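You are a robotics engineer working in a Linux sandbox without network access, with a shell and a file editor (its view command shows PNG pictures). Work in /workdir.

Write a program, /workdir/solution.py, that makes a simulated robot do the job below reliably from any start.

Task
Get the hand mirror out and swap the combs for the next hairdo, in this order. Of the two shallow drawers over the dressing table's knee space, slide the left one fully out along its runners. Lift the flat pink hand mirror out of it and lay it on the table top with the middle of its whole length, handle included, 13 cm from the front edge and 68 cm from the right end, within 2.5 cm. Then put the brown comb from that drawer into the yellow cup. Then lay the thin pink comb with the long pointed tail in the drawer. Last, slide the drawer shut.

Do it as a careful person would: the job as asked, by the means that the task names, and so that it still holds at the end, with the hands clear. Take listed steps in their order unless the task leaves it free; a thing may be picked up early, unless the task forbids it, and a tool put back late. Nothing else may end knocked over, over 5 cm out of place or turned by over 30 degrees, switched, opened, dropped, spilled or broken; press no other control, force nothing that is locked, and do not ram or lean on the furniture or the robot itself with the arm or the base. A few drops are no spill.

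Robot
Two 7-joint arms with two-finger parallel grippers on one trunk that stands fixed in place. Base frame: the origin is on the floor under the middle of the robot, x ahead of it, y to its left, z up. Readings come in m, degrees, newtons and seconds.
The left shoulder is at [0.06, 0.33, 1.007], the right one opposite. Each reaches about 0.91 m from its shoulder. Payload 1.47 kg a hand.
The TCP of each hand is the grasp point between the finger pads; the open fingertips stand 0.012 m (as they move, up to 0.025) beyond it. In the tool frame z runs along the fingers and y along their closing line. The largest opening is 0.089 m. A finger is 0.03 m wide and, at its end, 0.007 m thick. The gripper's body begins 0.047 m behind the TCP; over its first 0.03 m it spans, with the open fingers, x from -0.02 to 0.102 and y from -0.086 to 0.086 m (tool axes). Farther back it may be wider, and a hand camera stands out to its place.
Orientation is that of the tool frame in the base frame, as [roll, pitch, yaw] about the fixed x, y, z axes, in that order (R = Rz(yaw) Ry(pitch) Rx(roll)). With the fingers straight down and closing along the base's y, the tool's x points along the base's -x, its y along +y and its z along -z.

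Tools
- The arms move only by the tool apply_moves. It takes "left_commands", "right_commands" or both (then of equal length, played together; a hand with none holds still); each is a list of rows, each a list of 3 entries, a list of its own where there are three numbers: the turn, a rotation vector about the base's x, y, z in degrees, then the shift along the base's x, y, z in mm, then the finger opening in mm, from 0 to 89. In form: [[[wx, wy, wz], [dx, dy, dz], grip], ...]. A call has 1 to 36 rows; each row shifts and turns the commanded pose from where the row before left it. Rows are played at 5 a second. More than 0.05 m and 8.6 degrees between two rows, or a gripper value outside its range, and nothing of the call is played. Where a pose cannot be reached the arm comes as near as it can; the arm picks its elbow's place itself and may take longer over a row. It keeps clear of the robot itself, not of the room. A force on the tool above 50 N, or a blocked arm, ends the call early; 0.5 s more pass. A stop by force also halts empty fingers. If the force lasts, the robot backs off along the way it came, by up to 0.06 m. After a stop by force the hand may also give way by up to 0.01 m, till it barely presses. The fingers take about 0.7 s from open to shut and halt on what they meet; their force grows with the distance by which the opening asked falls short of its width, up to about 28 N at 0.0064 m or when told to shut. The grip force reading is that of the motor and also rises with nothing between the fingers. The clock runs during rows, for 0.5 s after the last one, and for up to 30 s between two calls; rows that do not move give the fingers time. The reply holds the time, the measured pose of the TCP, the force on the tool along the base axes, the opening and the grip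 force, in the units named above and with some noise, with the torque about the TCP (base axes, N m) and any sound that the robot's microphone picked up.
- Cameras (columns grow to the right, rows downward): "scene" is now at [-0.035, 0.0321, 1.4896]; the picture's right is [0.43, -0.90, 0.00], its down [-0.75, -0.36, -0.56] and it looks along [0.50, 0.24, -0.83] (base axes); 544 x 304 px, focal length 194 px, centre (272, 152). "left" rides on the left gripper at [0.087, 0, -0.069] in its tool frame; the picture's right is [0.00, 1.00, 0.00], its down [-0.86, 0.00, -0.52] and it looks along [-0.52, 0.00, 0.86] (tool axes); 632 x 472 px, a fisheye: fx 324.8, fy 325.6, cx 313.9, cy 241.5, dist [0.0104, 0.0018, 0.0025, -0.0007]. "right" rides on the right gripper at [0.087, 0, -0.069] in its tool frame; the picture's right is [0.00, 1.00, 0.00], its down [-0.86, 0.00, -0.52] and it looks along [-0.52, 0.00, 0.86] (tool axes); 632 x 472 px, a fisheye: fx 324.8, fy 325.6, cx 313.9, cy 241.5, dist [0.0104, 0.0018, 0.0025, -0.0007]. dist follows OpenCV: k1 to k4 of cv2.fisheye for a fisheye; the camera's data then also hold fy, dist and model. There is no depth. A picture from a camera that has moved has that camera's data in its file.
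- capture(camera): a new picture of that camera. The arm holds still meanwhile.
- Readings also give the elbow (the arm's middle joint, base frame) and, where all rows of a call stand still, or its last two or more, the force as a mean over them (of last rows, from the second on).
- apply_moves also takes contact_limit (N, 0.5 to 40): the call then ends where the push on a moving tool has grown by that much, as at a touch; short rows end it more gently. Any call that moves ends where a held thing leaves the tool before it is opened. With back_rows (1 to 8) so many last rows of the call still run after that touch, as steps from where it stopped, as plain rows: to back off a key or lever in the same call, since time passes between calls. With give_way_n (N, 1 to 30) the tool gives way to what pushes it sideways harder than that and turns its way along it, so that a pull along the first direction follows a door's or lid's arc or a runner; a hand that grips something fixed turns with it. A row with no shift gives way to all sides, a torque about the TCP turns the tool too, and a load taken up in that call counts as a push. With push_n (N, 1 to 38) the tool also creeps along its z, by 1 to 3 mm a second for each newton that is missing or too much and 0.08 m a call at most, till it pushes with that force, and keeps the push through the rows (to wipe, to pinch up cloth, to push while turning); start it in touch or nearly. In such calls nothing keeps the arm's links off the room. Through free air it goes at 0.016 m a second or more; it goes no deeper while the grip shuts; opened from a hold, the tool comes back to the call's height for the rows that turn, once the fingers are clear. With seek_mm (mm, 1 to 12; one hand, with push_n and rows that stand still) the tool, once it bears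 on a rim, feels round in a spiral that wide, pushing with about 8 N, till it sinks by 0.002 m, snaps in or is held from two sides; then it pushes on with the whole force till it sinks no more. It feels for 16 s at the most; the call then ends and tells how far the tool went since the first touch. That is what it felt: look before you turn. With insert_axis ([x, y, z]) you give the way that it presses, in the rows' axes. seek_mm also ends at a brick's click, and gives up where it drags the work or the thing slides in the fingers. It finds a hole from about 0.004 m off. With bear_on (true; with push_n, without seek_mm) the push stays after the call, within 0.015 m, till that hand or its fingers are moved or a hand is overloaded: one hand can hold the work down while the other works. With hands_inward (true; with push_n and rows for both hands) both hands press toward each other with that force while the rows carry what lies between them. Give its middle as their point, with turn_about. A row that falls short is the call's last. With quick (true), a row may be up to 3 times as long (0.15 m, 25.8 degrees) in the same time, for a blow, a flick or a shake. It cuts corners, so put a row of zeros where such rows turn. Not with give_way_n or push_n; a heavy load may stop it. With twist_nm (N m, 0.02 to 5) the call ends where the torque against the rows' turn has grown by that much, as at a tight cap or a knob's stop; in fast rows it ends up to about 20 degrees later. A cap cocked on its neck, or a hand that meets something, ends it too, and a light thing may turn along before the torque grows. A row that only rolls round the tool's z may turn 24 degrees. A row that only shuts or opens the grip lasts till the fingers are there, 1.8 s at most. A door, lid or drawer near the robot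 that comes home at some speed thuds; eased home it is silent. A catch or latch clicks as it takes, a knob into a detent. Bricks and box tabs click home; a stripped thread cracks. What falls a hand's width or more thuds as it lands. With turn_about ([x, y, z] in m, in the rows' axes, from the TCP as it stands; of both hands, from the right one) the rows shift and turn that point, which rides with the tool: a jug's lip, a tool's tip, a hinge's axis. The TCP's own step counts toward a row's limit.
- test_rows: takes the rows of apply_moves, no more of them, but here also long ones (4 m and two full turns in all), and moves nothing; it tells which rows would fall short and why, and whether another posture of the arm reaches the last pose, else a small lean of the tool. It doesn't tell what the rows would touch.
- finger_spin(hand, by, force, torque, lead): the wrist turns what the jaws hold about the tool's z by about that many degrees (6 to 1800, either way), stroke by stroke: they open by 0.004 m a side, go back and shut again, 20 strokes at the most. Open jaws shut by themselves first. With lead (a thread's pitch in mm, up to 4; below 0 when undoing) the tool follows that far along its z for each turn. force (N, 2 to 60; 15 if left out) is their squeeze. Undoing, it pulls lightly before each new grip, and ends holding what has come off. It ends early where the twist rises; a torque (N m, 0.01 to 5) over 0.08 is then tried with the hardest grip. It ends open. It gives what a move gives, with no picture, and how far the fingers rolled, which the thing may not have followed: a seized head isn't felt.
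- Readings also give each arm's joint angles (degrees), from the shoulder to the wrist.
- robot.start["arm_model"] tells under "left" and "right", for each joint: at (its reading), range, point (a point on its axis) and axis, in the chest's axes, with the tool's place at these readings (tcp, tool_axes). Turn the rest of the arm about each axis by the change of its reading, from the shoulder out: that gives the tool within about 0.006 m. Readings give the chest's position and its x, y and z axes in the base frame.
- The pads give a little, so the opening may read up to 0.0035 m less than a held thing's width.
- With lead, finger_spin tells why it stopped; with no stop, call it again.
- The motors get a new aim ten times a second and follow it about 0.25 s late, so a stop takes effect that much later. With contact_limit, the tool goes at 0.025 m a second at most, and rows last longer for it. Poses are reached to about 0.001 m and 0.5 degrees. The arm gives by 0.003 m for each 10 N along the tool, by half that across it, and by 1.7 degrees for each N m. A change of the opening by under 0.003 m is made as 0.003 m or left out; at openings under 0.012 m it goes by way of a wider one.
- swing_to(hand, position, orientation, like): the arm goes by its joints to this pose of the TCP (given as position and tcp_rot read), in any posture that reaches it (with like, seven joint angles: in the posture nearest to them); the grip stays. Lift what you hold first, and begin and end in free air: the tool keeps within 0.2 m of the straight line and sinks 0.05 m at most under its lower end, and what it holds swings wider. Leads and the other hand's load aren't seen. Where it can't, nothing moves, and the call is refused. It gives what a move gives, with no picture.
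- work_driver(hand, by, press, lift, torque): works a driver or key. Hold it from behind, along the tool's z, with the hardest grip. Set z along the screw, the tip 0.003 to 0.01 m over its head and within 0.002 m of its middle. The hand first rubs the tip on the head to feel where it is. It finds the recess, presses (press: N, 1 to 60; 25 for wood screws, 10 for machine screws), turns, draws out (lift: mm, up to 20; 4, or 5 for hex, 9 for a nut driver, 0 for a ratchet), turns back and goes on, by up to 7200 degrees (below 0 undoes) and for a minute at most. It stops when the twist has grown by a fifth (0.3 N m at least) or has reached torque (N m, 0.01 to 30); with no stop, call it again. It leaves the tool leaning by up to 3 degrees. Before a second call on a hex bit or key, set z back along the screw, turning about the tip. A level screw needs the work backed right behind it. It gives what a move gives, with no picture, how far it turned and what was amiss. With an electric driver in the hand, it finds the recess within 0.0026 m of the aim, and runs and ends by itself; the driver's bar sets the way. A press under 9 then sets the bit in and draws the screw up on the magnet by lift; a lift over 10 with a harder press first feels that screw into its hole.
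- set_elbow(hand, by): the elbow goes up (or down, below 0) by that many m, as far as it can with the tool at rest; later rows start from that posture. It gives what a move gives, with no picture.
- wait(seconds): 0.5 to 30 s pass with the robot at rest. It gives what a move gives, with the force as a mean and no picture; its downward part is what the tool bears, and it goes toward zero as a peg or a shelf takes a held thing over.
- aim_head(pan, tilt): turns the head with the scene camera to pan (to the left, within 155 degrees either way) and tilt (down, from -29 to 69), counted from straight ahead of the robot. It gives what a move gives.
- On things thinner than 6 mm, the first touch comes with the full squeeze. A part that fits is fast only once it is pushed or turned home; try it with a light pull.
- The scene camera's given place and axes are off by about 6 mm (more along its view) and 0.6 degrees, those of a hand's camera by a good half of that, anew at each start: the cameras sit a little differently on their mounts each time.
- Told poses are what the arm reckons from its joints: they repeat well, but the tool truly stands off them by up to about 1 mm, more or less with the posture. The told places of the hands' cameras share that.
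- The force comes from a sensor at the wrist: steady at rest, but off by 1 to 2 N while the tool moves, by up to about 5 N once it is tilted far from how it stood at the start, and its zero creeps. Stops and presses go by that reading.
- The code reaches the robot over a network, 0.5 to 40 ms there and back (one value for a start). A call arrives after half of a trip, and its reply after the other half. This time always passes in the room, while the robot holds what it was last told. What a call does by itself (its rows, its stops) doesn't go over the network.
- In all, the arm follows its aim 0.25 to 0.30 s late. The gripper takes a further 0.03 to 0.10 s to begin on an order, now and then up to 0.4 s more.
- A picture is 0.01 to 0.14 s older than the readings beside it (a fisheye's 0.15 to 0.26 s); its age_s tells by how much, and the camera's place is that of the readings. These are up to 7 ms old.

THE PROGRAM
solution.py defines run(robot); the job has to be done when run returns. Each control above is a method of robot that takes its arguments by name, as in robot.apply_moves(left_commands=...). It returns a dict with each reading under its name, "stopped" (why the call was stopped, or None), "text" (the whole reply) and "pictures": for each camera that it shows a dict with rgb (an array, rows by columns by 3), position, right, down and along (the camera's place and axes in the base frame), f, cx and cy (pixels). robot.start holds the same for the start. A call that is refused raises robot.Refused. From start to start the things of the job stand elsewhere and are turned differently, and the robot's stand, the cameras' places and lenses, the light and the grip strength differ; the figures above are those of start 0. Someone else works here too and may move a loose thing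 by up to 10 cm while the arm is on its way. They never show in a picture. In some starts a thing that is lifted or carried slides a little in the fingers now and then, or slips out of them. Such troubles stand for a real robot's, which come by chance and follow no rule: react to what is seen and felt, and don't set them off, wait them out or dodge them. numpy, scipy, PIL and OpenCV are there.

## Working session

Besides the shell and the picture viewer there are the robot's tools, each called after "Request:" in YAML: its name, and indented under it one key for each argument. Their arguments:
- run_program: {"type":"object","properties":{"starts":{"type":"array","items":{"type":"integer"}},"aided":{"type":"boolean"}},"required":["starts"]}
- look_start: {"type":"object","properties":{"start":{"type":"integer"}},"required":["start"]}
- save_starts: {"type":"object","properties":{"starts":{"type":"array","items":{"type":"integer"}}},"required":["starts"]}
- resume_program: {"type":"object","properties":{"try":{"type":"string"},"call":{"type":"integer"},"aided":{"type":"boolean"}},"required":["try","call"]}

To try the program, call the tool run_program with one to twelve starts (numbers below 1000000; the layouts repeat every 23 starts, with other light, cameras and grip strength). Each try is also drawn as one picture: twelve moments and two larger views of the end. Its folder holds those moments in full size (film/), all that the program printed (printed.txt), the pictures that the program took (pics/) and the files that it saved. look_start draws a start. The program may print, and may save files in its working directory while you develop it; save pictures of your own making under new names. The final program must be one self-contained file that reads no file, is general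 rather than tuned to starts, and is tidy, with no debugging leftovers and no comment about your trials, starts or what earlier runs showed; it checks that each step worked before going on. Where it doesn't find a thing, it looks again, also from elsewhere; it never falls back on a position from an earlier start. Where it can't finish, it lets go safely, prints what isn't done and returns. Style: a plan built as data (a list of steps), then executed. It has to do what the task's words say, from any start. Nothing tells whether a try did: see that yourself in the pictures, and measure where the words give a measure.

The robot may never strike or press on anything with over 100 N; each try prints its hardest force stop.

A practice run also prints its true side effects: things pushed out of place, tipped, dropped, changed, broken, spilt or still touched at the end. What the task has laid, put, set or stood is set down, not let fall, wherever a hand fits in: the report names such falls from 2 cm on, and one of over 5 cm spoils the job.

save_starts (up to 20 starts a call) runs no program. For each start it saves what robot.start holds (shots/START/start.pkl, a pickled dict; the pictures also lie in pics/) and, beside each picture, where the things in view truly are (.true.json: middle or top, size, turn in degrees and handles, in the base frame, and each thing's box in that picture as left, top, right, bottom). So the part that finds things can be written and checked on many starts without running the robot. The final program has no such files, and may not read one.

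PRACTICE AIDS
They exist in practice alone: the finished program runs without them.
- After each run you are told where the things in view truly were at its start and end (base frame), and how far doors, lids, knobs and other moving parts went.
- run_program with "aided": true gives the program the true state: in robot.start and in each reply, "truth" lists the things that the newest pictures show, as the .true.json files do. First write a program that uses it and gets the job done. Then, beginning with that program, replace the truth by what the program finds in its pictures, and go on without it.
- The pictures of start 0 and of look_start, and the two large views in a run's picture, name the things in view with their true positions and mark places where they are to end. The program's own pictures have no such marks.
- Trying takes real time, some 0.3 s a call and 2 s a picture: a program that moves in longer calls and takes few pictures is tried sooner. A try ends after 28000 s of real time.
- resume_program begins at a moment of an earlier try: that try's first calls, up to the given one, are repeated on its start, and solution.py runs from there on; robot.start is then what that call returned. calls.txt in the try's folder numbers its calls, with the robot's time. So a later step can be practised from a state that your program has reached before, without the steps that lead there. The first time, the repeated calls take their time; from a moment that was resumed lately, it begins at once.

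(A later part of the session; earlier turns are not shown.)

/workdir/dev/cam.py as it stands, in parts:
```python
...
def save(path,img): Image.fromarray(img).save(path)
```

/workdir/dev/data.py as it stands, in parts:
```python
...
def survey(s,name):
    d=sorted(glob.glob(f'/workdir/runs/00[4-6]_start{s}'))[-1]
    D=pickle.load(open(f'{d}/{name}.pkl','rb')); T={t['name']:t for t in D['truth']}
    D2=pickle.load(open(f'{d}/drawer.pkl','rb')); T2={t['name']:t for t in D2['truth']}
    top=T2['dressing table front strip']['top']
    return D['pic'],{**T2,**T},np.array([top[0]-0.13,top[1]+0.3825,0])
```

```bash
cd /workdir; cat src/1_head.py; echo ------; cat src/2_see.py
```

```text
"""Get the hand mirror out of the dressing table's left drawer and swap the combs.

All planning is done in the table's frame: the origin lies on the floor under the
front edge, at the middle of the left drawer; x runs into the table, y to the left.
A hand pose is [x, y, z, heading, lean, roll] in m and degrees. Heading is the side
that the hand's camera stands on, lean tips the fingers toward that side, and roll
tips them to the left of it; with neither, the fingers point straight down.
"""
import itertools
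from dataclasses import dataclass, replace
from typing import Callable

import cv2
import numpy as np
from scipy.spatial.transform import Rotation

# The dressing table's build (m).
TOP_Z, TOP_UNDERSIDE_Z = 0.76, 0.734
RIGHT_END_Y = -0.959
BAR_X, BAR_Z, BAR_WIDTH = -0.028, 0.685, 0.010
TRAVEL = 0.32
TRAY_Z, TRAY_FRONT_X, TRAY_HALF_WIDTH = 0.65, -0.291, 0.129
FREE_STRIP_DEPTH = 0.26

CUP_HEIGHT, CUP_BOTTOM, CUP_FOOT_RADIUS, CUP_RIM_RADIUS = 0.10, 0.005, 0.029, 0.036

MIRROR_GOAL = np.array([0.13, RIGHT_END_Y + 0.68])


class Setback(Exception):
    """Something did not go as planned; the step may be tried again."""


def turn_z(degrees):
    return Rotation.from_euler("z", degrees, degrees=True).as_matrix()


def direction(degrees):
    return np.array([np.cos(np.radians(degrees)), np.sin(np.radians(degrees)), 0.0])


def bearing(vector):
    return np.degrees(np.arctan2(vector[1], vector[0]))


def wrap(degrees, around=0.0):
    return (degrees - around + 180.0) % 360.0 - 180.0 + around


def lattice(*axes):
    return np.stack(np.meshgrid(*axes, indexing="ij"), -1).astype(float)


def climb(score, start, steps, halvings=4):
    """Pattern search for the nearest maximum of score; gives (arguments, value)."""
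    best, steps = np.array(start, float), np.array(steps, float)
    top = score(best)
    moves = [np.array(m) for m in itertools.product((-1, 0, 1), repeat=len(best)) if any(m)]
    for _ in range(halvings):
        for _ in range(8):
            value, trial = max(((score(best + m * steps), best + m * steps) for m in moves),
                               key=lambda pair: pair[0])
            if value <= top:
                break
            best, top = trial, value
        steps /= 2
    return best, top


@dataclass(frozen=True)
class Frame:
    """A rigid placement: where an origin lies and where its axes (columns) point."""
    origin: np.ndarray
    axes: np.ndarray

    @classmethod
    def level(cls, x, y, z, yaw, flipped=False):
        side = -1.0 if flipped else 1.0
        return cls(np.array([x, y, z], float), turn_z(yaw) * [1.0, side, side])

    @classmethod
    def of_hand(cls, pose):
        turn = Rotation.from_euler("ZXY", [pose[3], pose[5], -pose[4]], degrees=True)
        return cls(np.array(pose[:3], float), turn.as_matrix() * [1.0, -1.0, -1.0])

    def hand_pose(self):
        turn = Rotation.from_matrix(self.axes * [1.0, -1.0, -1.0])
        heading, roll, back = turn.as_euler("ZXY", degrees=True)
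        return np.array([*self.origin, heading, -back, roll])

    def __call__(self, points):
        return np.asarray(points, float) @ self.axes.T + self.origin

    def __matmul__(self, inner):
        return Frame(self(inner.origin), self.axes @ inner.axes)

    def inverse(self):
        return Frame(-self.origin @ self.axes, self.axes.T)

    def shifted(self, shift):
        return Frame(self.origin + shift, self.axes)

    @property
    def yaw(self):
        return bearing(self.axes[:, 0])


# ---------------------------------------------------------------- the hand's shape

def fingertip_depth(opening):
    """How far the fingertips stand beyond the TCP; they swing on links."""
    return np.sqrt(0.0547 ** 2 - (opening / 2 - 0.0095) ** 2) - 0.030


def finger_boxes(opening):
    """Pads, their backing and the links, as (x, y, z) ranges in tool axes."""
    pad, tip = opening / 2, fingertip_depth(opening)
    knuckle = np.interp(opening, [0, 0.03, 0.055, 0.089], [0.053, 0.065, 0.075, 0.086])
    one_side = [((-0.015, 0.015), (pad, pad + 0.007), (tip - 0.040, tip)),
                ((-0.009, 0.009), (pad + 0.007, pad + 0.014), (tip - 0.040, tip - 0.010)),
                ((-0.014, 0.014), (pad, pad + 0.025), (tip - 0.070, tip - 0.042)),
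                ((-0.007, 0.007), (pad + 0.025, knuckle), (tip - 0.076, tip - 0.060))]
    return one_side + [(x, (-y[1], -y[0]), z) for x, y, z in one_side]


HOUSING = ((-0.026, 0.026), (-0.050, 0.050), (-0.090, -0.047))
BODY_BOXES = [HOUSING,
              ((-0.038, 0.038), (-0.050, 0.050), (-0.200, -0.090)),
              ((-0.060, -0.035), (-0.025, 0.025), (-0.122, -0.080)),
              ((0.070, 0.108), (-0.014, 0.014), (-0.100, -0.058)),
              ((0.038, 0.075), (-0.006, 0.006), (-0.125, -0.090))]


def box_points(box, spacing):
    axes = [np.linspace(low, high, int(np.ceil((high - low) / spacing)) + 1) for low, high in box]
    points = lattice(*axes).reshape(-1, 3)
    on_faces = (np.isclose(points, np.min(box, 1)) | np.isclose(points, np.max(box, 1))).sum(1)
    return points[on_faces >= 2]


------
# ---------------------------------------------------------------- seeing

def ramp(value, zero, one):
    return np.clip((value - zero) / (one - zero), 0.0, 1.0)


def pixel_values(image, pixels):
    flat = np.clip(pixels.reshape(-1, 2), -9, 9999).astype(np.float32)
    padded = np.pad(flat, ((0, -len(flat) % 512), (0, 0))).reshape(-1, 512, 2)
    values = cv2.remap(image, padded, None, cv2.INTER_LINEAR).reshape(-1, *image.shape[2:])
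    return values[:len(flat)].reshape(pixels.shape[:-1] + image.shape[2:])


class View:
    """A hand camera's picture, with colours taken relative to the white furniture."""

    def __init__(self, picture, table, hand, opening):
        from_base = table.inverse()
        self.eye = from_base(picture["position"])
        self.axes = np.array([picture[key] for key in ("right", "down", "along")]) @ table.axes
        self.focal = np.array([picture["f"], picture["fy"]])
        self.centre = np.array([picture["cx"], picture["cy"]])
        self.distortion = np.array([*picture["dist"][::-1], 1.0])
        self.hand = from_base @ hand
        rgb = cv2.GaussianBlur(np.asarray(picture["rgb"], np.float32), (0, 0), 0.7)
        self.clear = self._past_fingers(rgb, opening)
        red, green, blue = np.moveaxis(np.log(rgb + 8.0), -1, 0)
        pale = (green > np.quantile(green, 0.4)) & (rgb.max(-1) < 250)
        self.light = green
        self.red, self.blue = (c - green - np.median((c - green)[pale]) for c in (red, blue))
        self.yellow = ramp(-self.blue, 0.35, 0.65) * ramp(self.red + 0.45 * self.blue, 0.1, 0.0)

    def _past_fingers(self, rgb, opening):
        """1 where the picture shows the room, 0 on the own hand and outside the lens."""
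        rows, columns = np.indices(rgb.shape[:2])
        off_axis = np.hypot(columns - self.centre[0], rows - self.centre[1]) / self.focal[0]
        clear = (off_axis < 1.08).astype(np.uint8)
        for box in finger_boxes(opening) + [HOUSING]:
            outline = self.project(self.hand(box_points(box, 0.01))).astype(np.int32)
            cv2.fillConvexPoly(clear, cv2.convexHull(outline), 0)
        return cv2.erode(clear, np.ones((15, 15), np.uint8)).astype(np.float32)

    def project(self, points):
        local = (points - self.eye) @ self.axes.T
        across = np.maximum(np.hypot(local[..., 0], local[..., 1]), 1e-9)
        angle = np.minimum(np.arctan2(across, local[..., 2]), 1.5)
        bent = angle * np.polyval(self.distortion, angle ** 2)
        return local[..., :2] * (bent / across)[..., None] * self.focal + self.centre

    def at(self, image, points):
        return pixel_values(image, self.project(points))

    def sees_under_top(self, points):
        """False for points in the drawer that the table top hides."""
        rise = (TOP_UNDERSIDE_Z - points[..., 2]) / (self.eye[2] - points[..., 2])
        return (rise <= 0) | (points[..., 0] + rise * (self.eye[0] - points[..., 0]) < 0)


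# Lines of the shut dressing table: their two ends, and whether they are an edge or a gap.
TABLE_LINES = [
    ((0.003, -0.163, 0.645), (0.003, -0.163, 0.725), "gap"),
    ((0.003, -0.489, 0.645), (0.003, -0.489, 0.725), "gap"),
    ((0.002, 0.150, 0.731), (0.002, -0.480, 0.731), "gap"),
    ((0.003, 0.164, 0.450), (0.003, 0.164, 0.720), "edge"),
    ((0.003, 0.140, 0.637), (0.003, -0.150, 0.637), "edge"),
    ((0.003, -0.170, 0.637), (0.003, -0.470, 0.637), "edge"),
    ((0.003, -0.929, 0.450), (0.003, -0.929, 0.720), "edge"),
    ((0.020, RIGHT_END_Y + 0.004, TOP_Z), (0.220, RIGHT_END_Y + 0.004, TOP_Z), "edge"),
    ((BAR_X, 0.050, BAR_Z), (BAR_X, -0.050, BAR_Z), "bar"),
    ((BAR_X, -0.275, BAR_Z), (BAR_X, -0.375, BAR_Z), "bar"),
]


def table_evidence(view, blur, yaw, shifts):
    """How well the table's lines show in the view, for each of several placements."""
    light = cv2.GaussianBlur(view.light, (0, 0), blur)
    total, seen = 0.0, 0.0
    for start, end, kind in TABLE_LINES:
        points = np.linspace(start, end, 8) @ turn_z(yaw).T + shifts[:, None]
        pixels = view.project(points)
        along = np.gradient(pixels, axis=1)
        across = along[..., ::-1] * [1, -1] / np.linalg.norm(along, axis=-1, keepdims=True).clip(1e-6)
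        reach = 2.0 * blur
        if kind == "bar":
            reach += view.focal[0] * BAR_WIDTH / 2 / np.linalg.norm(points - view.eye, axis=-1)[..., None]
        before, on, after = (pixel_values(light, pixels + k * reach * across) for k in (-1, 0, 1))
        contrast = {"edge": np.abs(before - after) - np.abs(before + after - 2 * on),
                    "gap": 3.0 * (np.minimum(before, after) - on),
                    "bar": np.minimum(np.abs(before - on), np.abs(after - on))}[kind].clip(0)
        clear = pixel_values(view.clear, pixels + reach * across) * pixel_values(view.clear, pixels - reach * across)
        total = total + (clear * contrast / (contrast + 0.12)).mean(1)
        seen = seen + clear.mean(1)
    return total / np.maximum(seen, 4.0)


def fit_table(views, x_range, y_range, yaw_range):
    """The table's placement in the views' frame, and the share of its lines that show."""
    middle = np.array([np.mean(x_range), np.mean(y_range), np.mean(yaw_range)])
    span = np.array([np.ptp(x_range), np.ptp(y_range), np.ptp(yaw_range)]) / 2
    for blur, step, turn in ((3.0, 0.008, 2.0), (1.5, 0.003, 0.5), (1.0, 0.001, 0.15)):
        xs, ys, yaws = (m + s * np.arange(-(r // s), r // s + 1) for m, r, s in zip(middle, span, (step, step, turn)))
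        shifts = lattice(xs, ys, [0.0]).reshape(-1, 3)
        scores = np.array([np.mean([table_evidence(v, blur, yaw, shifts) for v in views], 0) for yaw in yaws])
        which_yaw, which_shift = np.unravel_index(scores.argmax(), scores.shape)
        middle = np.array([*shifts[which_shift, :2], yaws[which_yaw]])
        span = np.minimum(span, [3 * step, 3 * step, 2 * turn])
    return Frame.level(middle[0], middle[1], 0.0, middle[2]), scores.max()


def mirror_cover(a, b):
    """Share of the colour at a place along (a) and across (b) a thing; NaN: anything."""
    from_head = np.hypot(a - 0.06, b)
    half_width = np.interp(a, [-0.1175, -0.112, -0.1, -0.02, 0.004], [0, 0.009, 0.013, 0.0095, 0.013], 0, 0)
    return np.where(from_head < 0.052, np.nan, (from_head < 0.0575) | (np.abs(b) < half_width))


def comb_cover(a, b):
    return ((np.abs(a) < 0.0875) & (np.abs(b) < 0.02)) * np.where(b > 0.003, 1.0, 0.7)


def tail_comb_cover(a, b):
    half_width = np.interp(a, [-0.11, 0.005, 0.11], [0.001, 0.0045, 0.005], 0, 0)
    spine = np.abs(b - np.interp(a, [-0.11, 0.005], [-0.011, -0.009])) < half_width
    teeth = (a > 0.005) & (a < 0.11) & (np.abs(b) < 0.014)
    return np.maximum(spine, 0.55 * teeth)


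def pale_pink(view):
    return ramp(view.red, 0.03, 0.27) * ramp(view.blue, -0.02, 0.06) * ramp(view.red, 0.9, 0.6)


def deep_pink(view):
    return ramp(view.red, 0.1, 0.9) * ramp(view.blue - 0.25 * view.red, -0.05, 0.05)


def brown(view):
    warmth = view.red - view.blue
    warm = ramp(warmth, -0.05, 0.28) * ramp(warmth, 0.75, 0.5) * ramp(view.blue, 0.12, 0.03)
    return 0.55 * warm + 0.55 * (5.0 - view.light)


@dataclass(frozen=True)
class Pinch:
    """A way to take a flat thing by its edges, in the thing's own axes."""
    along: float
    across: float
    width: float
    heading: float
    lean: float
    cost: float


class FlatThing:
    """A flat thing: how it looks, where to pinch it, and where to press to slide it."""

    def __init__(self, name, thickness, cover, colour, pinches, press_points):
        self.name, self.thickness, self.cover, self.colour = name, thickness, cover, colour
        self.pinches, self.press_points = pinches, press_points
        grid = lattice(np.arange(-0.1305, 0.131, 0.0015), np.arange(-0.0705, 0.071, 0.0015), [0.0])[:, :, 0]
        share = cover(grid[..., 0], grid[..., 1])
        body = share != 0
        near = cv2.dilate(body.astype(np.uint8), np.ones((11, 11), np.uint8)) > 0
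        used = near & ~np.isnan(share)
        self.samples, self.shares = grid[used], share[used]
        rim = body & (cv2.erode(body.astype(np.uint8), np.ones((3, 3), np.uint8)) == 0)
        self.outline = grid[rim][::7]

    def match(self, view, colour, clear, frame):
        """How well the thing, placed at frame, explains the colours: (likeness, contrast)."""
        points = frame(self.samples)
        pixels = view.project(points)
        weight = pixel_values(clear, pixels) * view.sees_under_top(points)
        visible = weight @ self.shares / self.shares.sum()
        if visible < 0.15:
            return 0.0, 0.0
        (spread, shared), (_, seen_spread) = np.cov(self.shares, pixel_values(colour, pixels), aweights=weight)
        likeness = shared / np.sqrt(spread * (seen_spread + 0.01) + 1e-9)
        return likeness * min(1.0, visible / 0.5) ** 0.2, shared / (spread + 1e-9)


MIRROR = FlatThing(
    "hand mirror", 0.012, mirror_cover, pale_pink,
    [Pinch(-0.020, 0.0, 0.022, 0, 0, 0.0)],
    [(-0.050, 0.0, 0.060)])
COMB = FlatThing(
    "brown comb", 0.004, comb_cover, brown,
    [Pinch(end * 0.055, 0.0, 0.040, 90 - end * 90, lean, abs(lean + 4) / 40) for end in (1, -1) for lean in (0, -10)],
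    [(a, b, 0.045) for a in (0.0, -0.045, 0.045) for b in (0.0, -0.009, 0.009)])
TAIL_COMB = FlatThing(
    "tail comb", 0.004, tail_comb_cover, deep_pink,
    [Pinch(a, b, width, heading, lean, 10 * abs(a - 0.045) + abs(lean) / 40)
     for a, b, width in [(0.025, 0, 0.028), (0.045, 0, 0.028), (0.065, 0, 0.028), (0.09, 0, 0.028),
                         (-0.018, -0.0095, 0.008), (-0.035, -0.01, 0.007)]
     for heading in (0, 180) for lean in (0, 12, -12, 24, -24)],
    [(a, -0.007, 0.045) for a in (0.04, 0.075)])


def find_lying(view, thing, x_range, y_range, surface_z):
    """The frame of a thing that lies in the given area, or None."""
    cell, half = 0.003, 44
    z = surface_z + thing.thickness / 2
    colour, clear = thing.colour(view), view.clear * (view.yellow < 0.2)
    ground = lattice(*(np.arange(low - half * cell, high + half * cell, cell) for low, high in (x_range, y_range)),
                     [z])[:, :, 0]
    weight = view.at(clear, ground) * view.sees_under_top(ground)
    seen = view.at(colour, ground)
    guesses = []
    for yaw in range(0, 360, 6):
        cells = tuple(np.round(thing.samples @ turn_z(yaw).T / cell)[:, :2].astype(int).clip(-half, half).T + half)

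        def total(image, values):
            stamp = np.zeros((2 * half + 1,) * 2, np.float32)
            np.add.at(stamp, cells, values / len(thing.shares))
            return cv2.matchTemplate(image.astype(np.float32), stamp, cv2.TM_CCORR)

        ones = np.ones_like(thing.shares)
        visible = total(weight, ones).clip(1e-3)
        share, shown = total(weight, thing.shares) / visible, total(weight * seen, ones) / visible
        shared = total(weight * seen, thing.shares) / visible - share * shown
        spread = (total(weight * seen ** 2, ones) / visible - shown ** 2).clip(0)
        score = shared / np.sqrt(spread + 0.01) * np.minimum(1.0, visible / 0.5)
        row, column = np.unravel_index(score.argmax(), score.shape)
        guesses.append((score.max(), [*ground[row + half, column + half, :2], yaw]))
    fits = []
    peaks = [g for i, g in enumerate(guesses) if g[0] >= max(guesses[i - 1][0], guesses[(i + 1) % len(guesses)][0])]
    for (_, guess), flipped in itertools.product(sorted(peaks, reverse=True)[:3], (False, True)):
        def frame_of(place):
            return Frame.level(place[0], place[1], z, place[2], flipped)

        place, likeness = climb(lambda p: thing.match(view, colour, clear, frame_of(p))[0], guess, [0.003, 0.003, 2.4], 3)
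        fits.append((likeness, frame_of(place)))
    likeness, frame = max(fits, key=lambda fit: fit[0])
    contrast = thing.match(view, colour, clear, frame)[1]
    find_lying.last = (likeness, contrast)
    return frame if likeness > 0.6 and contrast > 0.4 else None


def find_cup(view):
    """Where the upright yellow cup stands on the table's front strip, or None."""
    circle = np.array([direction(angle) for angle in range(0, 360, 15)])
    body = np.vstack([circle * CUP_FOOT_RADIUS + [0, 0, TOP_Z], circle * CUP_RIM_RADIUS + [0, 0, TOP_Z + CUP_HEIGHT]])
    vote = (view.yellow - 0.4) * view.clear
    places = lattice(np.arange(0.0, 0.32, 0.01), np.arange(-0.6, 0.45, 0.01), [0.0]).reshape(-1, 3)
    core = body * [0.7, 0.7, 1.0]
    guess = places[view.at(vote, places[:, None] + core).sum(1).argmax(), :2]

    def silhouette(place):
        mask = np.zeros(vote.shape, np.uint8)
        hull = cv2.convexHull(np.round(16 * view.project(body + [*place, 0.0])).astype(np.int32))
        return cv2.fillConvexPoly(mask, hull, 1, shift=4) > 0

    place, _ = climb(lambda p: vote[silhouette(p)].sum(), guess, [0.006, 0.006])
    inside = silhouette(place)
    around = (cv2.dilate(inside.astype(np.uint8), np.ones((21, 21), np.uint8)) > 0) & ~inside
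    if inside.sum() < 200:
        return None
    find_cup.last = (view.yellow[inside].mean(), view.yellow[around].mean())
    return place if view.yellow[inside].mean() - view.yellow[around].mean() > 0.5 else None
```

```bash
cd /workdir; cat dev/base.py; echo -----; cat dev/offline.py; echo -----; cat dev/data.py; echo ----; cat dump.py; echo ----; cat pk.py; echo; cat mont.py; echo ----; cat solution.py | tail -120
```

```text
import numpy as np, cv2, pickle
from scipy.spatial.transform import Rotation as Rot

def unit(v):
    v=np.asarray(v,float); return v/np.linalg.norm(v)
def frame(z,x):
    z=unit(z); x=np.asarray(x,float); x=unit(x-z*(x@z))
    return np.column_stack([x,np.cross(z,x),z])
class Arm:
    def __init__(s,robot,hand):
        s.r=robot; s.h=hand; s.grip=89; s.upd(robot.start); s.grip=min(89,s.open*1000)
    def upd(s,rep):
        s.rep=rep
        s.p=np.array(rep[s.h+'_position']); s.R=Rot.from_euler('xyz',rep[s.h+'_tcp_rot'],degrees=True).as_matrix()
        s.f=np.array(rep[s.h+'_contact_force']); s.open=rep[s.h+'_opening']
        return rep
    def rows(s,p=None,R=None,grip=None,step=0.04,turn=7,hold=0):
        p=s.p if p is None else np.asarray(p,float); R=s.R if R is None else R
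        if grip is not None: s.grip=grip
        w=Rot.from_matrix(R@s.R.T).as_rotvec(degrees=True); d=p-s.p
        n=int(max(1,np.ceil(np.linalg.norm(d)/step),np.ceil(np.linalg.norm(w)/turn)))
        return [[(w/n).tolist(),(d/n*1000).tolist(),s.grip]]*n+[[[0,0,0],[0,0,0],s.grip]]*hold
    def play(s,rows,**k):
        for i in range(0,len(rows),36):
            rep=s.upd(s.r.apply_moves(**{s.h+'_commands':rows[i:i+36]},**k))
            if rep['stopped']: break
        log('  ',s.h,'t',rep['time'],'p',s.p,rep[s.h+'_tcp_rot'],'f',s.f,'tq',rep[s.h+'_torque'],'open',s.open,rep[s.h+'_grasp_force'],'q',rep[s.h+'_joint angles'],'stop',rep['stopped'],list(rep['pictures']))
        return rep
    def move(s,p=None,R=None,grip=None,step=0.04,turn=7,hold=0,**k):
        return s.play(s.rows(p,R,grip,step,turn,hold),**k)
def log(*a):
    with open('log.txt','a') as f: print(*a,file=f)
def down(psi,lean=0,toward=0):
    psi,lean,toward=np.radians([psi,lean,toward])
    R=frame([0,0,-1],[np.cos(psi),np.sin(psi),0])
    return Rot.from_rotvec(lean*np.array([np.sin(toward),-np.cos(toward),0])).as_matrix()@R
def snap(robot,cam,name):
    rep=robot.capture(camera=cam)
    pickle.dump({'pic':rep['pictures'][cam],'truth':rep.get('truth')},open(name+'.pkl','wb'))
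    return {t['name']:t for t in rep.get('truth',[])}
def tip(w): return .012+np.sqrt(.0547**2-(.035-(.089-w)/2)**2)-.042
-----
import sys,glob,time,pickle; sys.path[:0]=['/workdir/dev','/workdir']
for f in sorted(glob.glob('/workdir/src/*.py')): exec(compile(open(f).read(),f,'exec'))
from data import survey
from dump import truth
from cam import save, loadpic
np.set_printoptions(suppress=True,linewidth=200,precision=3)
BASE=Frame.level(0,0,0,0)
def hand_of(rep,h): return Frame(np.array(rep[h+'_position']),Rotation.from_euler('xyz',rep[h+'_tcp_rot'],degrees=True).as_matrix())
def camframe(p): return Frame(np.array(p['position']),np.array([p['right'],p['down'],p['along']]).T)
def start(s): return pickle.load(open(f'/workdir/shots/{s}/start.pkl','rb'))
def sview(s,name):
    p,T,e=survey(s,name); h='left' if name=='table' else 'right'; st=start(s)
    hand=camframe(p)@(camframe(st['pictures'][h]).inverse()@hand_of(st,h))
    return View(p,Frame.level(e[0],e[1],0,0),hand,0.03 if name=='handle' else 0.089),T,e
-----
import glob,pickle,numpy as np
def survey(s,name):
    d=sorted(glob.glob(f'/workdir/runs/00[4-6]_start{s}'))[-1]
    D=pickle.load(open(f'{d}/{name}.pkl','rb')); T={t['name']:t for t in D['truth']}
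    D2=pickle.load(open(f'{d}/drawer.pkl','rb')); T2={t['name']:t for t in D2['truth']}
    top=T2['dressing table front strip']['top']
    return D['pic'],{**T2,**T},np.array([top[0]-0.13,top[1]+0.3825,0])
----
import json,pickle,sys,numpy as np
def truth(s):
    T={}
    for c in ['scene','left','right']:
        for t in json.load(open(f'/workdir/shots/{s}/pics/000_{c}.true.json'))['things']: T[t['name']]=t
    return T
if __name__=='__main__':
  for s in range(0,23):
    st=pickle.load(open(f'shots/{s}/start.pkl','rb'))
    T=truth(s)
    h=np.array(T['left shallow drawer']['handles'][0]); tb=T['dressing table front strip']
    c=np.array(T['plastic cup']['centre']); p=T['pink tail comb']
    print(s,h[:2],tb['top'],tb['yaw'],'cup',c[:2],np.round(c-h,3)[:2],'comb',p['centre'][:2],np.round(p['centre']-h,3)[:2],p['yaw'], st['pictures']['scene']['f'], st['pictures']['left']['f'])
----
import sys,pickle,numpy as np,os
from PIL import Image
d=sys.argv[1]; n=int(sys.argv[2]); sc=float(sys.argv[3])
ims=[Image.fromarray(pickle.load(open(f'{d}/{k}.pkl','rb'))['pic']['rgb']) for k in sys.argv[4:] if os.path.exists(f'{d}/{k}.pkl')]
w,h=int(632*sc),int(472*sc)
W=Image.new('RGB',(w*n,h*((len(ims)+n-1)//n)))
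for i,m in enumerate(ims): W.paste(m.resize((w,h),Image.LANCZOS),(w*(i%n),h*(i//n)))
W.save('/workdir/pics/a.png')

import sys
from PIL import Image
out=sys.argv[1]; n=int(sys.argv[2]); fs=sys.argv[3:]
ims=[Image.open(f) for f in fs]; w=max(i.width for i in ims); h=max(i.height for i in ims)
W=Image.new('RGB',(w*n,h*((len(ims)+n-1)//n)))
for i,m in enumerate(ims): W.paste(m,(w*(i%n),h*(i//n)))
W.save(out)
----
import numpy as np, cv2, pickle
from scipy.spatial.transform import Rotation as Rot

def unit(v):
    v=np.asarray(v,float); return v/np.linalg.norm(v)
def frame(z,x):
    z=unit(z); x=np.asarray(x,float); x=unit(x-z*(x@z))
    return np.column_stack([x,np.cross(z,x),z])
class Arm:
    def __init__(s,robot,hand):
        s.r=robot; s.h=hand; s.grip=89; s.upd(robot.start); s.grip=min(89,s.open*1000)
    def upd(s,rep):
        s.rep=rep
        s.p=np.array(rep[s.h+'_position']); s.R=Rot.from_euler('xyz',rep[s.h+'_tcp_rot'],degrees=True).as_matrix()
        s.f=np.array(rep[s.h+'_contact_force']); s.open=rep[s.h+'_opening']
        return rep
    def rows(s,p=None,R=None,grip=None,step=0.04,turn=7,hold=0):
        p=s.p if p is None else np.asarray(p,float); R=s.R if R is None else R
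        if grip is not None: s.grip=grip
        w=Rot.from_matrix(R@s.R.T).as_rotvec(degrees=True); d=p-s.p
        n=int(max(1,np.ceil(np.linalg.norm(d)/step),np.ceil(np.linalg.norm(w)/turn)))
        return [[(w/n).tolist(),(d/n*1000).tolist(),s.grip]]*n+[[[0,0,0],[0,0,0],s.grip]]*hold
    def play(s,rows,**k):
        for i in range(0,len(rows),36):
            rep=s.upd(s.r.apply_moves(**{s.h+'_commands':rows[i:i+36]},**k))
            if rep['stopped']: break
        log('  ',s.h,'t',rep['time'],'p',s.p,rep[s.h+'_tcp_rot'],'f',s.f,'tq',rep[s.h+'_torque'],'open',s.open,rep[s.h+'_grasp_force'],'q',rep[s.h+'_joint angles'],'stop',rep['stopped'],list(rep['pictures']))
        return rep
    def move(s,p=None,R=None,grip=None,step=0.04,turn=7,hold=0,**k):
        return s.play(s.rows(p,R,grip,step,turn,hold),**k)
def log(*a):
    with open('log.txt','a') as f: print(*a,file=f)
def down(psi,lean=0,toward=0):
    psi,lean,toward=np.radians([psi,lean,toward])
    R=frame([0,0,-1],[np.cos(psi),np.sin(psi),0])
    return Rot.from_rotvec(lean*np.array([np.sin(toward),-np.cos(toward),0])).as_matrix()@R
def snap(robot,cam,name):
    rep=robot.capture(camera=cam)
    pickle.dump({'pic':rep['pictures'][cam],'truth':rep.get('truth')},open(name+'.pkl','wb'))
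    return {t['name']:t for t in rep.get('truth',[])}
def tip(w): return .012+np.sqrt(.0547**2-(.035-(.089-w)/2)**2)-.042
def run(robot):
    A=Arm(robot,'right'); T=snap(robot,'right','d0')
    top=T['dressing table front strip']['top']; e=np.array([top[0]-0.13,top[1]+0.3825,0])
    def show(T,n): return {k:v for k,v in T.get(n,{}).items() if k in('centre','yaw','tilt')}
    m=np.array(T['hand mirror']['centre'])
    A.move([m[0],m[1]+0.03,0.8],down(90),45); A.move([m[0],m[1]+0.03,0.8],down(-10)); A.move([m[0],m[1]+0.03,0.75],down(-90))
    for off in (0.014,0.017,0.02,0.023,0.026,0.03,0.045,0.06,0.075):
        M=snap(robot,'right','m0')['hand mirror']; m=np.array(M['centre']); a=np.radians(M['yaw']); u=np.array([np.cos(a),np.sin(a),0])
        p=m-u*off; p[2]=0.6755
        A.move(p+[0,0,0.03],down(M['yaw']),36); r=A.move(p,step=0.004,contact_limit=4); A.move(grip=0,hold=2); w=A.open; z=A.p[2]
        A.move(A.p+[0,0,0.06],step=0.008); a=show(snap(robot,'right',f'm{off}'),'hand mirror'); r=robot.wait(seconds=5); b=show(snap(robot,'right','m2'),'hand mirror')
        log(off,z,w,A.open,r['right_grasp_force'],r['right_contact_force'],r['right_torque'],a,b)
        A.move(p+[0,0,0.0005],step=0.008); A.move(grip=36); A.move(p+[0,0,0.06])
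```

View /workdir/start0/pics/000_scene.png

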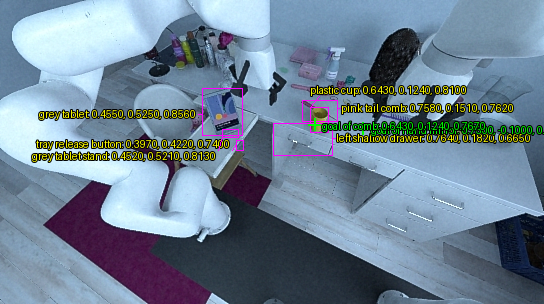

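```bash
cd /workdir; ls runs/006_start19; cat runs/006_start19/calls.txt; cat runs/006_start19/log.txt | cut -c1-260 | head -30; python3 - <<'E'
import sys; sys.path[:0]=['dev']
from data import survey
import numpy as np
np.set_printoptions(suppress=True,precision=3)
for s in range(23):
    p,T,e=survey(s,'drawer'); p,T1,e=survey(s,'table'); T={**T1,**T}
    f=lambda n:(np.array(T[n]['centre'])[:2]-e[:2], round(T[n]['yaw'])) if n in T else None
    print(s,e[:2],'mir',*f('hand mirror'),'comb',*f([k for k in T if 'brown' in k or k=='comb' or 'wide' in k][0]),'cup',f('plastic cup')[0],'tail',*f('pink tail comb'), 'brush', f('nail brush'))
print(list(T))
E
```

```text
calls.txt
corner.pkl
drawer.pkl
film
film.png
handle.pkl
log.txt
pics
printed.txt
solution.py
table.pkl
1 2.9 s apply_moves
2 2.9 s capture
3 5.6 s apply_moves
4 8.4 s apply_moves
5 8.4 s capture
6 13.2 s apply_moves
7 14.6 s apply_moves
8 14.6 s capture
9 16.6 s apply_moves
10 18.5 s apply_moves
11 19.7 s apply_moves
12 22.7 s apply_moves
13 24.1 s apply_moves
14 26.6 s apply_moves
15 27.6 s apply_moves
16 32.0 s apply_moves
17 35.1 s apply_moves
18 36.7 s apply_moves
19 38.2 s apply_moves
20 39.6 s apply_moves
21 42.8 s apply_moves
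22 42.8 s capture
   left t 2.9 p [0.6513 0.2123 1.0612] [-179.9, 14.8, -179.9] f [-0.2 -0.1  0.3] tq [0.02, -0.02, 0.02] open 0.0887 0.0 q [50.1, 17.0, -44.6, 89.8, 11.0, 63.4, -175.4] stop None []
   left t 5.6 p [0.4195 0.5005 1.2   ] [-179.7, 0.2, -120.2] f [-0.1  0.4 -0.4] tq [-0.04, -0.02, 0.0] open 0.0887 0.2 q [40.2, -18.8, -50.1, 88.7, -14.6, 102.9, -132.0] stop None []
   right t 8.4 p [ 0.45   -0.5003  1.0793] [179.8, 0.0, 120.2] f [ 0.1 -0.1 -0.2] tq [0.03, 0.01, 0.0] open 0.0887 0.1 q [12.8, -12.6, -32.3, 109.7, -6.7, 81.0, -138.0] stop None []
   right t 13.2 p [0.4533 0.1325 0.8924] [132.4, -0.2, 89.9] f [-0.4 -0.3  0.5] tq [0.03, 0.02, 0.03] open 0.0301 0.0 q [21.7, 27.9, 44.4, 111.8, -84.5, 57.6, 26.7] stop None []
   right t 14.6 p [0.4825 0.132  0.766 ] [131.7, 0.2, 90.1] f [-0.5 -0.6  0.1] tq [0.06, -0.03, 0.08] open 0.0301 0.0 q [27.0, 45.4, 35.8, 106.2, -101.1, 57.3, 38.2] stop None []
   right t 16.6 p [0.5427 0.1323 0.7109] [132.3, -0.2, 89.9] f [-0.4 -0.2  0.3] tq [0.02, 0.0, 0.03] open 0.0301 0.0 q [27.3, 56.7, 30.9, 94.2, -106.4, 52.8, 36.5] stop None []
   right t 18.5 p [0.5671 0.1317 0.6893] [131.8, -0.1, 89.8] f [-0.4 -0.5  0.3] tq [0.06, -0.01, 0.07] open 0.0301 0.1 q [27.7, 61.5, 29.0, 88.3, -108.2, 51.2, 35.5] stop None []
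   right t 19.7 p [0.5666 0.1316 0.6885] [131.9, 0.6, 90.4] f [-1.9  0.   0.3] tq [-0.14, 0.04, 0.25] open 0.0095 28.0 q [27.8, 61.5, 28.9, 88.4, -108.1, 51.2, 34.7] stop None []
   right t 22.7 p [0.4548 0.1312 0.6884] [131.7, 0.5, 90.5] f [7.1 2.5 0.1] tq [-0.25, -0.02, 0.35] open 0.0095 28.2 q [33.3, 53.6, 30.8, 104.6, -107.0, 58.5, 47.1] stop None []
   right t 24.1 p [0.4549 0.1312 0.6886] [131.7, 0.6, 90.6] f [-0.6 -0.6  0.5] tq [0.07, 0.01, 0.09] open 0.0223 0.0 q [33.3, 53.7, 30.8, 104.6, -107.0, 58.5, 47.0] stop None []
   right t 26.6 p [0.4527 0.1322 0.6925] [170.1, -0.6, 89.3] f [ 3.3 -0.6  2.5] tq [0.01, -0.06, 0.06] open 0.0229 2.4 q [14.3, 59.9, 45.5, 94.8, -67.1, 48.8, 2.3] stop None []
   right t 27.6 p [0.4552 0.132  0.6932] [170.0, -0.4, 90.4] f [7.8 0.4 2.2] tq [-0.09, -0.1, 0.84] open 0.0101 27.7 q [14.1, 60.0, 45.6, 94.6, -67.1, 49.0, 0.9] stop None []
   right t 32.0 p [0.2682 0.1314 0.6933] [169.6, -0.5, 91.3] f [ 7.8 -2.7  4.9] tq [0.13, -0.1, -0.01] open 0.0095 28.1 q [22.5, 48.5, 46.7, 117.1, -71.6, 43.9, 26.6] stop None []
   right t 35.1 p [0.2498 0.1313 0.693 ] [169.3, -0.4, 91.3] f [ 2.2 -2.9  3.8] tq [0.06, -0.13, 0.09] open 0.0095 28.1 q [24.3, 47.6, 46.5, 118.4, -71.7, 43.8, 29.1] stop stopped in row 13 (right hand): the force on the tool changed by as much as was asked; t
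   right t 36.7 p [0.2489 0.1313 0.6931] [169.3, -0.3, 91.4] f [-1.4 -0.6  0.1] tq [0.07, -0.04, 0.01] open 0.0252 0.1 q [24.4, 47.6, 46.5, 118.5, -71.7, 43.8, 29.2] stop None []
   right t 38.2 p [0.2382 0.1315 0.7501] [170.2, -0.2, 91.3] f [-0.2 -0.5 -0.2] tq [0.08, -0.03, 0.02] open 0.0252 0.0 q [19.7, 40.2, 53.9, 121.4, -62.2, 46.8, 23.7] stop None []
   right t 39.6 p [0.2688 0.1317 0.8508] [170.1, -0.2, 91.3] f [ 0.  -0.1  0.1] tq [0.02, 0.0, 0.0] open 0.0252 0.0 q [7.5, 30.7, 67.0, 119.2, -47.9, 54.5, 10.2] stop None []
   right t 42.8 p [0.4318 0.132  0.8791] [180.0, -0.1, -179.8] f [0.2 0.2 0.3] tq [0.0, 0.07, 0.01] open 0.0887 0.1 q [1.5, 55.1, 73.1, 89.7, -53.7, 76.4, -98.9] stop None []
MIRROR {'name': 'hand mirror', 'centre': [0.442, 0.137, 0.656], 'size': [0.235, 0.115, 0.012], 'yaw': -90.0, 'tilt': 0, 'foot_top_z': [0.65, 0.662], 'handles': [[0.442, 0.207, 0.656]]}
COMB {'name': 'comb', 'centre': [0.602, 0.118, 0.652], 'size': [0.175, 0.04, 0.004], 'yaw': 85.0, 'tilt': 0, 'foot_top_z': [0.65, 0.654]}
BRUSH {'name': 'nail brush', 'centre': [0.675, 0.132, 0.667], 'size': [0.095, 0.036, 0.034], 'yaw': -90.0, 'tilt': 0, 'foot_top_z': [0.65, 0.684]}
{'name': 'left shallow drawer', 'centre': [0.444, 0.132, 0.665], 'handles': [[0.252, 0.132, 0.685]], 'moves': 'slides', 'axis': [-1.0, 0.0, 0.0], 'now': 0.32, 'shut_open': [0.0, 0.32]}
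0 [0.6   0.182] mir [-0.029 -0.001] -90 comb [-0.246  0.009] -90 cup [ 0.043 -0.058] tail [ 0.158 -0.032] 72 brush (array([ 0.061, -0.001]), -90)
1 [0.6   0.083] mir [-0.213 -0.001] -90 comb [-0.053  0.032] -47 cup [0.149 0.097] tail [ 0.05  -0.021] -112 brush (array([ 0.057, -0.001]), -90)
2 [0.65  0.033] mir [-0.172 -0.002] -90 comb [-0.004 -0.088] -176 cup [ 0.178 -0.029] tail [0.109 0.143] 43 brush (array([ 0.054, -0.001]), -90)
3 [0.6   0.083] mir [-0.218 -0.001] -90 comb [-0.046 -0.001] -85 cup [ 0.104 -0.076] tail [0.093 0.115] -30 brush (array([ 0.044, -0.001]), -90)
4 [0.6   0.133] mir [-0.231  0.001] -90 comb [-0.121 -0.001] -85 cup [ 0.064 -0.077] tail [0.073 0.091] 66 brush (array([-0.031, -0.001]), -90)
5 [0.6   0.133] mir [-0.175 -0.003] -90 comb [-0.047 -0.001] -85 cup [ 0.036 -0.045] tail [0.106 0.022] -87 brush (array([ 0.043, -0.001]), -90)
6 [0.6   0.083] mir [-0.22   0.006] -90 comb [-0.04  -0.001] -85 cup [ 0.096 -0.114] tail [0.117 0.139] -117 brush (array([ 0.05 , -0.001]), -90)
7 [0.6   0.133] mir [-0.16   0.001] -90 comb [-0.048 -0.034] 83 cup [ 0.046 -0.013] tail [0.114 0.072] -90 brush (array([ 0.04 , -0.001]), -90)
8 [0.6   0.133] mir [-0.223  0.001] -90 comb [-0.113 -0.001] -85 cup [ 0.168 -0.09 ] tail [0.079 0.158] 169 brush (array([-0.023, -0.001]), -90)
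9 [0.65  0.133] mir [-0.134  0.001] -90 comb [-0.001  0.019] 95 cup [0.037 0.069] tail [0.184 0.164] -72 brush (array([ 0.066, -0.001]), -90)
10 [0.65  0.083] mir [-0.217  0.006] -90 comb [-0.017 -0.032] 86 cup [ 0.1   -0.076] tail [0.074 0.152] 45 brush (array([ 0.04 , -0.001]), -90)
11 [0.65  0.083] mir [-0.156 -0.004] -90 comb [-0.039 -0.001] -85 cup [0.182 0.041] tail [0.113 0.139] -178 brush (array([ 0.051, -0.001]), -90)
12 [0.65  0.083] mir [-0.188 -0.002] -90 comb [-0.037 -0.001] -85 cup [ 0.052 -0.022] tail [0.174 0.064] 78 brush (array([ 0.053, -0.001]), -90)
13 [0.6   0.083] mir [-0.208  0.006] -90 comb [-0.065  0.033] -69 cup [ 0.122 -0.086] tail [0.097 0.038] -32 brush (array([ 0.023, -0.001]), -90)
14 [0.65  0.083] mir [-0.194  0.006] -90 comb [-0.044  0.014] 69 cup [ 0.053 -0.028] tail [0.102 0.131] -31 brush (array([ 0.052, -0.001]), -90)
15 [0.65  0.083] mir [-0.201 -0.007] -90 comb [-0.061 -0.001] -85 cup [ 0.042 -0.104] tail [0.129 0.154] 140 brush (array([ 0.029, -0.001]), -90)
16 [0.6   0.083] mir [-0.191 -0.004] -90 comb [-0.052 -0.001] -85 cup [ 0.052 -0.1  ] tail [0.107 0.058] -49 brush (array([ 0.038, -0.001]), -90)
17 [0.6   0.133] mir [-0.203  0.001] -90 comb [-0.059 -0.001] -85 cup [0.193 0.052] tail [0.057 0.106] -63 brush (array([ 0.031, -0.001]), -90)
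18 [0.65  0.083] mir [-0.214  0.001] -90 comb [-0.058 -0.023] 79 cup [0.132 0.039] tail [0.198 0.097] 90 brush (array([ 0.062, -0.001]), -90)
19 [0.6   0.133] mir [-0.158  0.005] -90 comb [ 0.002 -0.015] 85 cup [0.153 0.033] tail [0.047 0.065] -95 brush (array([ 0.075, -0.001]), -90)
20 [0.6   0.033] mir [-0.231  0.   ] -90 comb [-0.117 -0.012] 84 cup [ 0.127 -0.084] tail [0.118 0.083] 118 brush (array([-0.031, -0.001]), -90)
21 [0.6   0.083] mir [-0.182 -0.004] -90 comb [-0.032 -0.012] -92 cup [0.095 0.042] tail [0.096 0.139] 17 brush (array([ 0.057, -0.001]), -90)
22 [0.6   0.083] mir [-0.165  0.   ] -90 comb [-0.055 -0.001] -85 cup [ 0.084 -0.042] tail [0.108 0.173] -92 brush (array([ 0.035, -0.001]), -90)
['left shallow drawer', 'hand mirror', 'dressing table front strip', 'comb', 'plastic cup', 'pink tail comb', 'left shallow drawer tray', 'tray release button', 'nail brush', 'grey tablet', 'grey tablet stand', 'high chair tray', 'tablet power button', 'hairbrush', 'pink hair bobble', 'pink elastic', 'spray trigger', 'white spray head', 'yellow hair bobble', 'yellow elastic']
```

```bash
cd /workdir; python3 - <<'E'
import sys; sys.path[:0]=['dev']
from data import survey
from PIL import Image
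ss=[0,2,4,9,10,19]
W=Image.new('RGB',(474*3,354*2))
for i,s in enumerate(ss):
    W.paste(Image.fromarray(survey(s,'drawer')[0]['rgb']).resize((474,354)),(474*(i%3),354*(i//3)))
W.save('pics/a.png')
ss=[0,5,7,8,12,18]
W=Image.new('RGB',(474*3,354*2))
for i,s in enumerate(ss):
    W.paste(Image.fromarray(survey(s,'table')[0]['rgb']).resize((474,354)),(474*(i%3),354*(i//3)))
W.save('pics/b.png')
E
```

```text
(no output)
```

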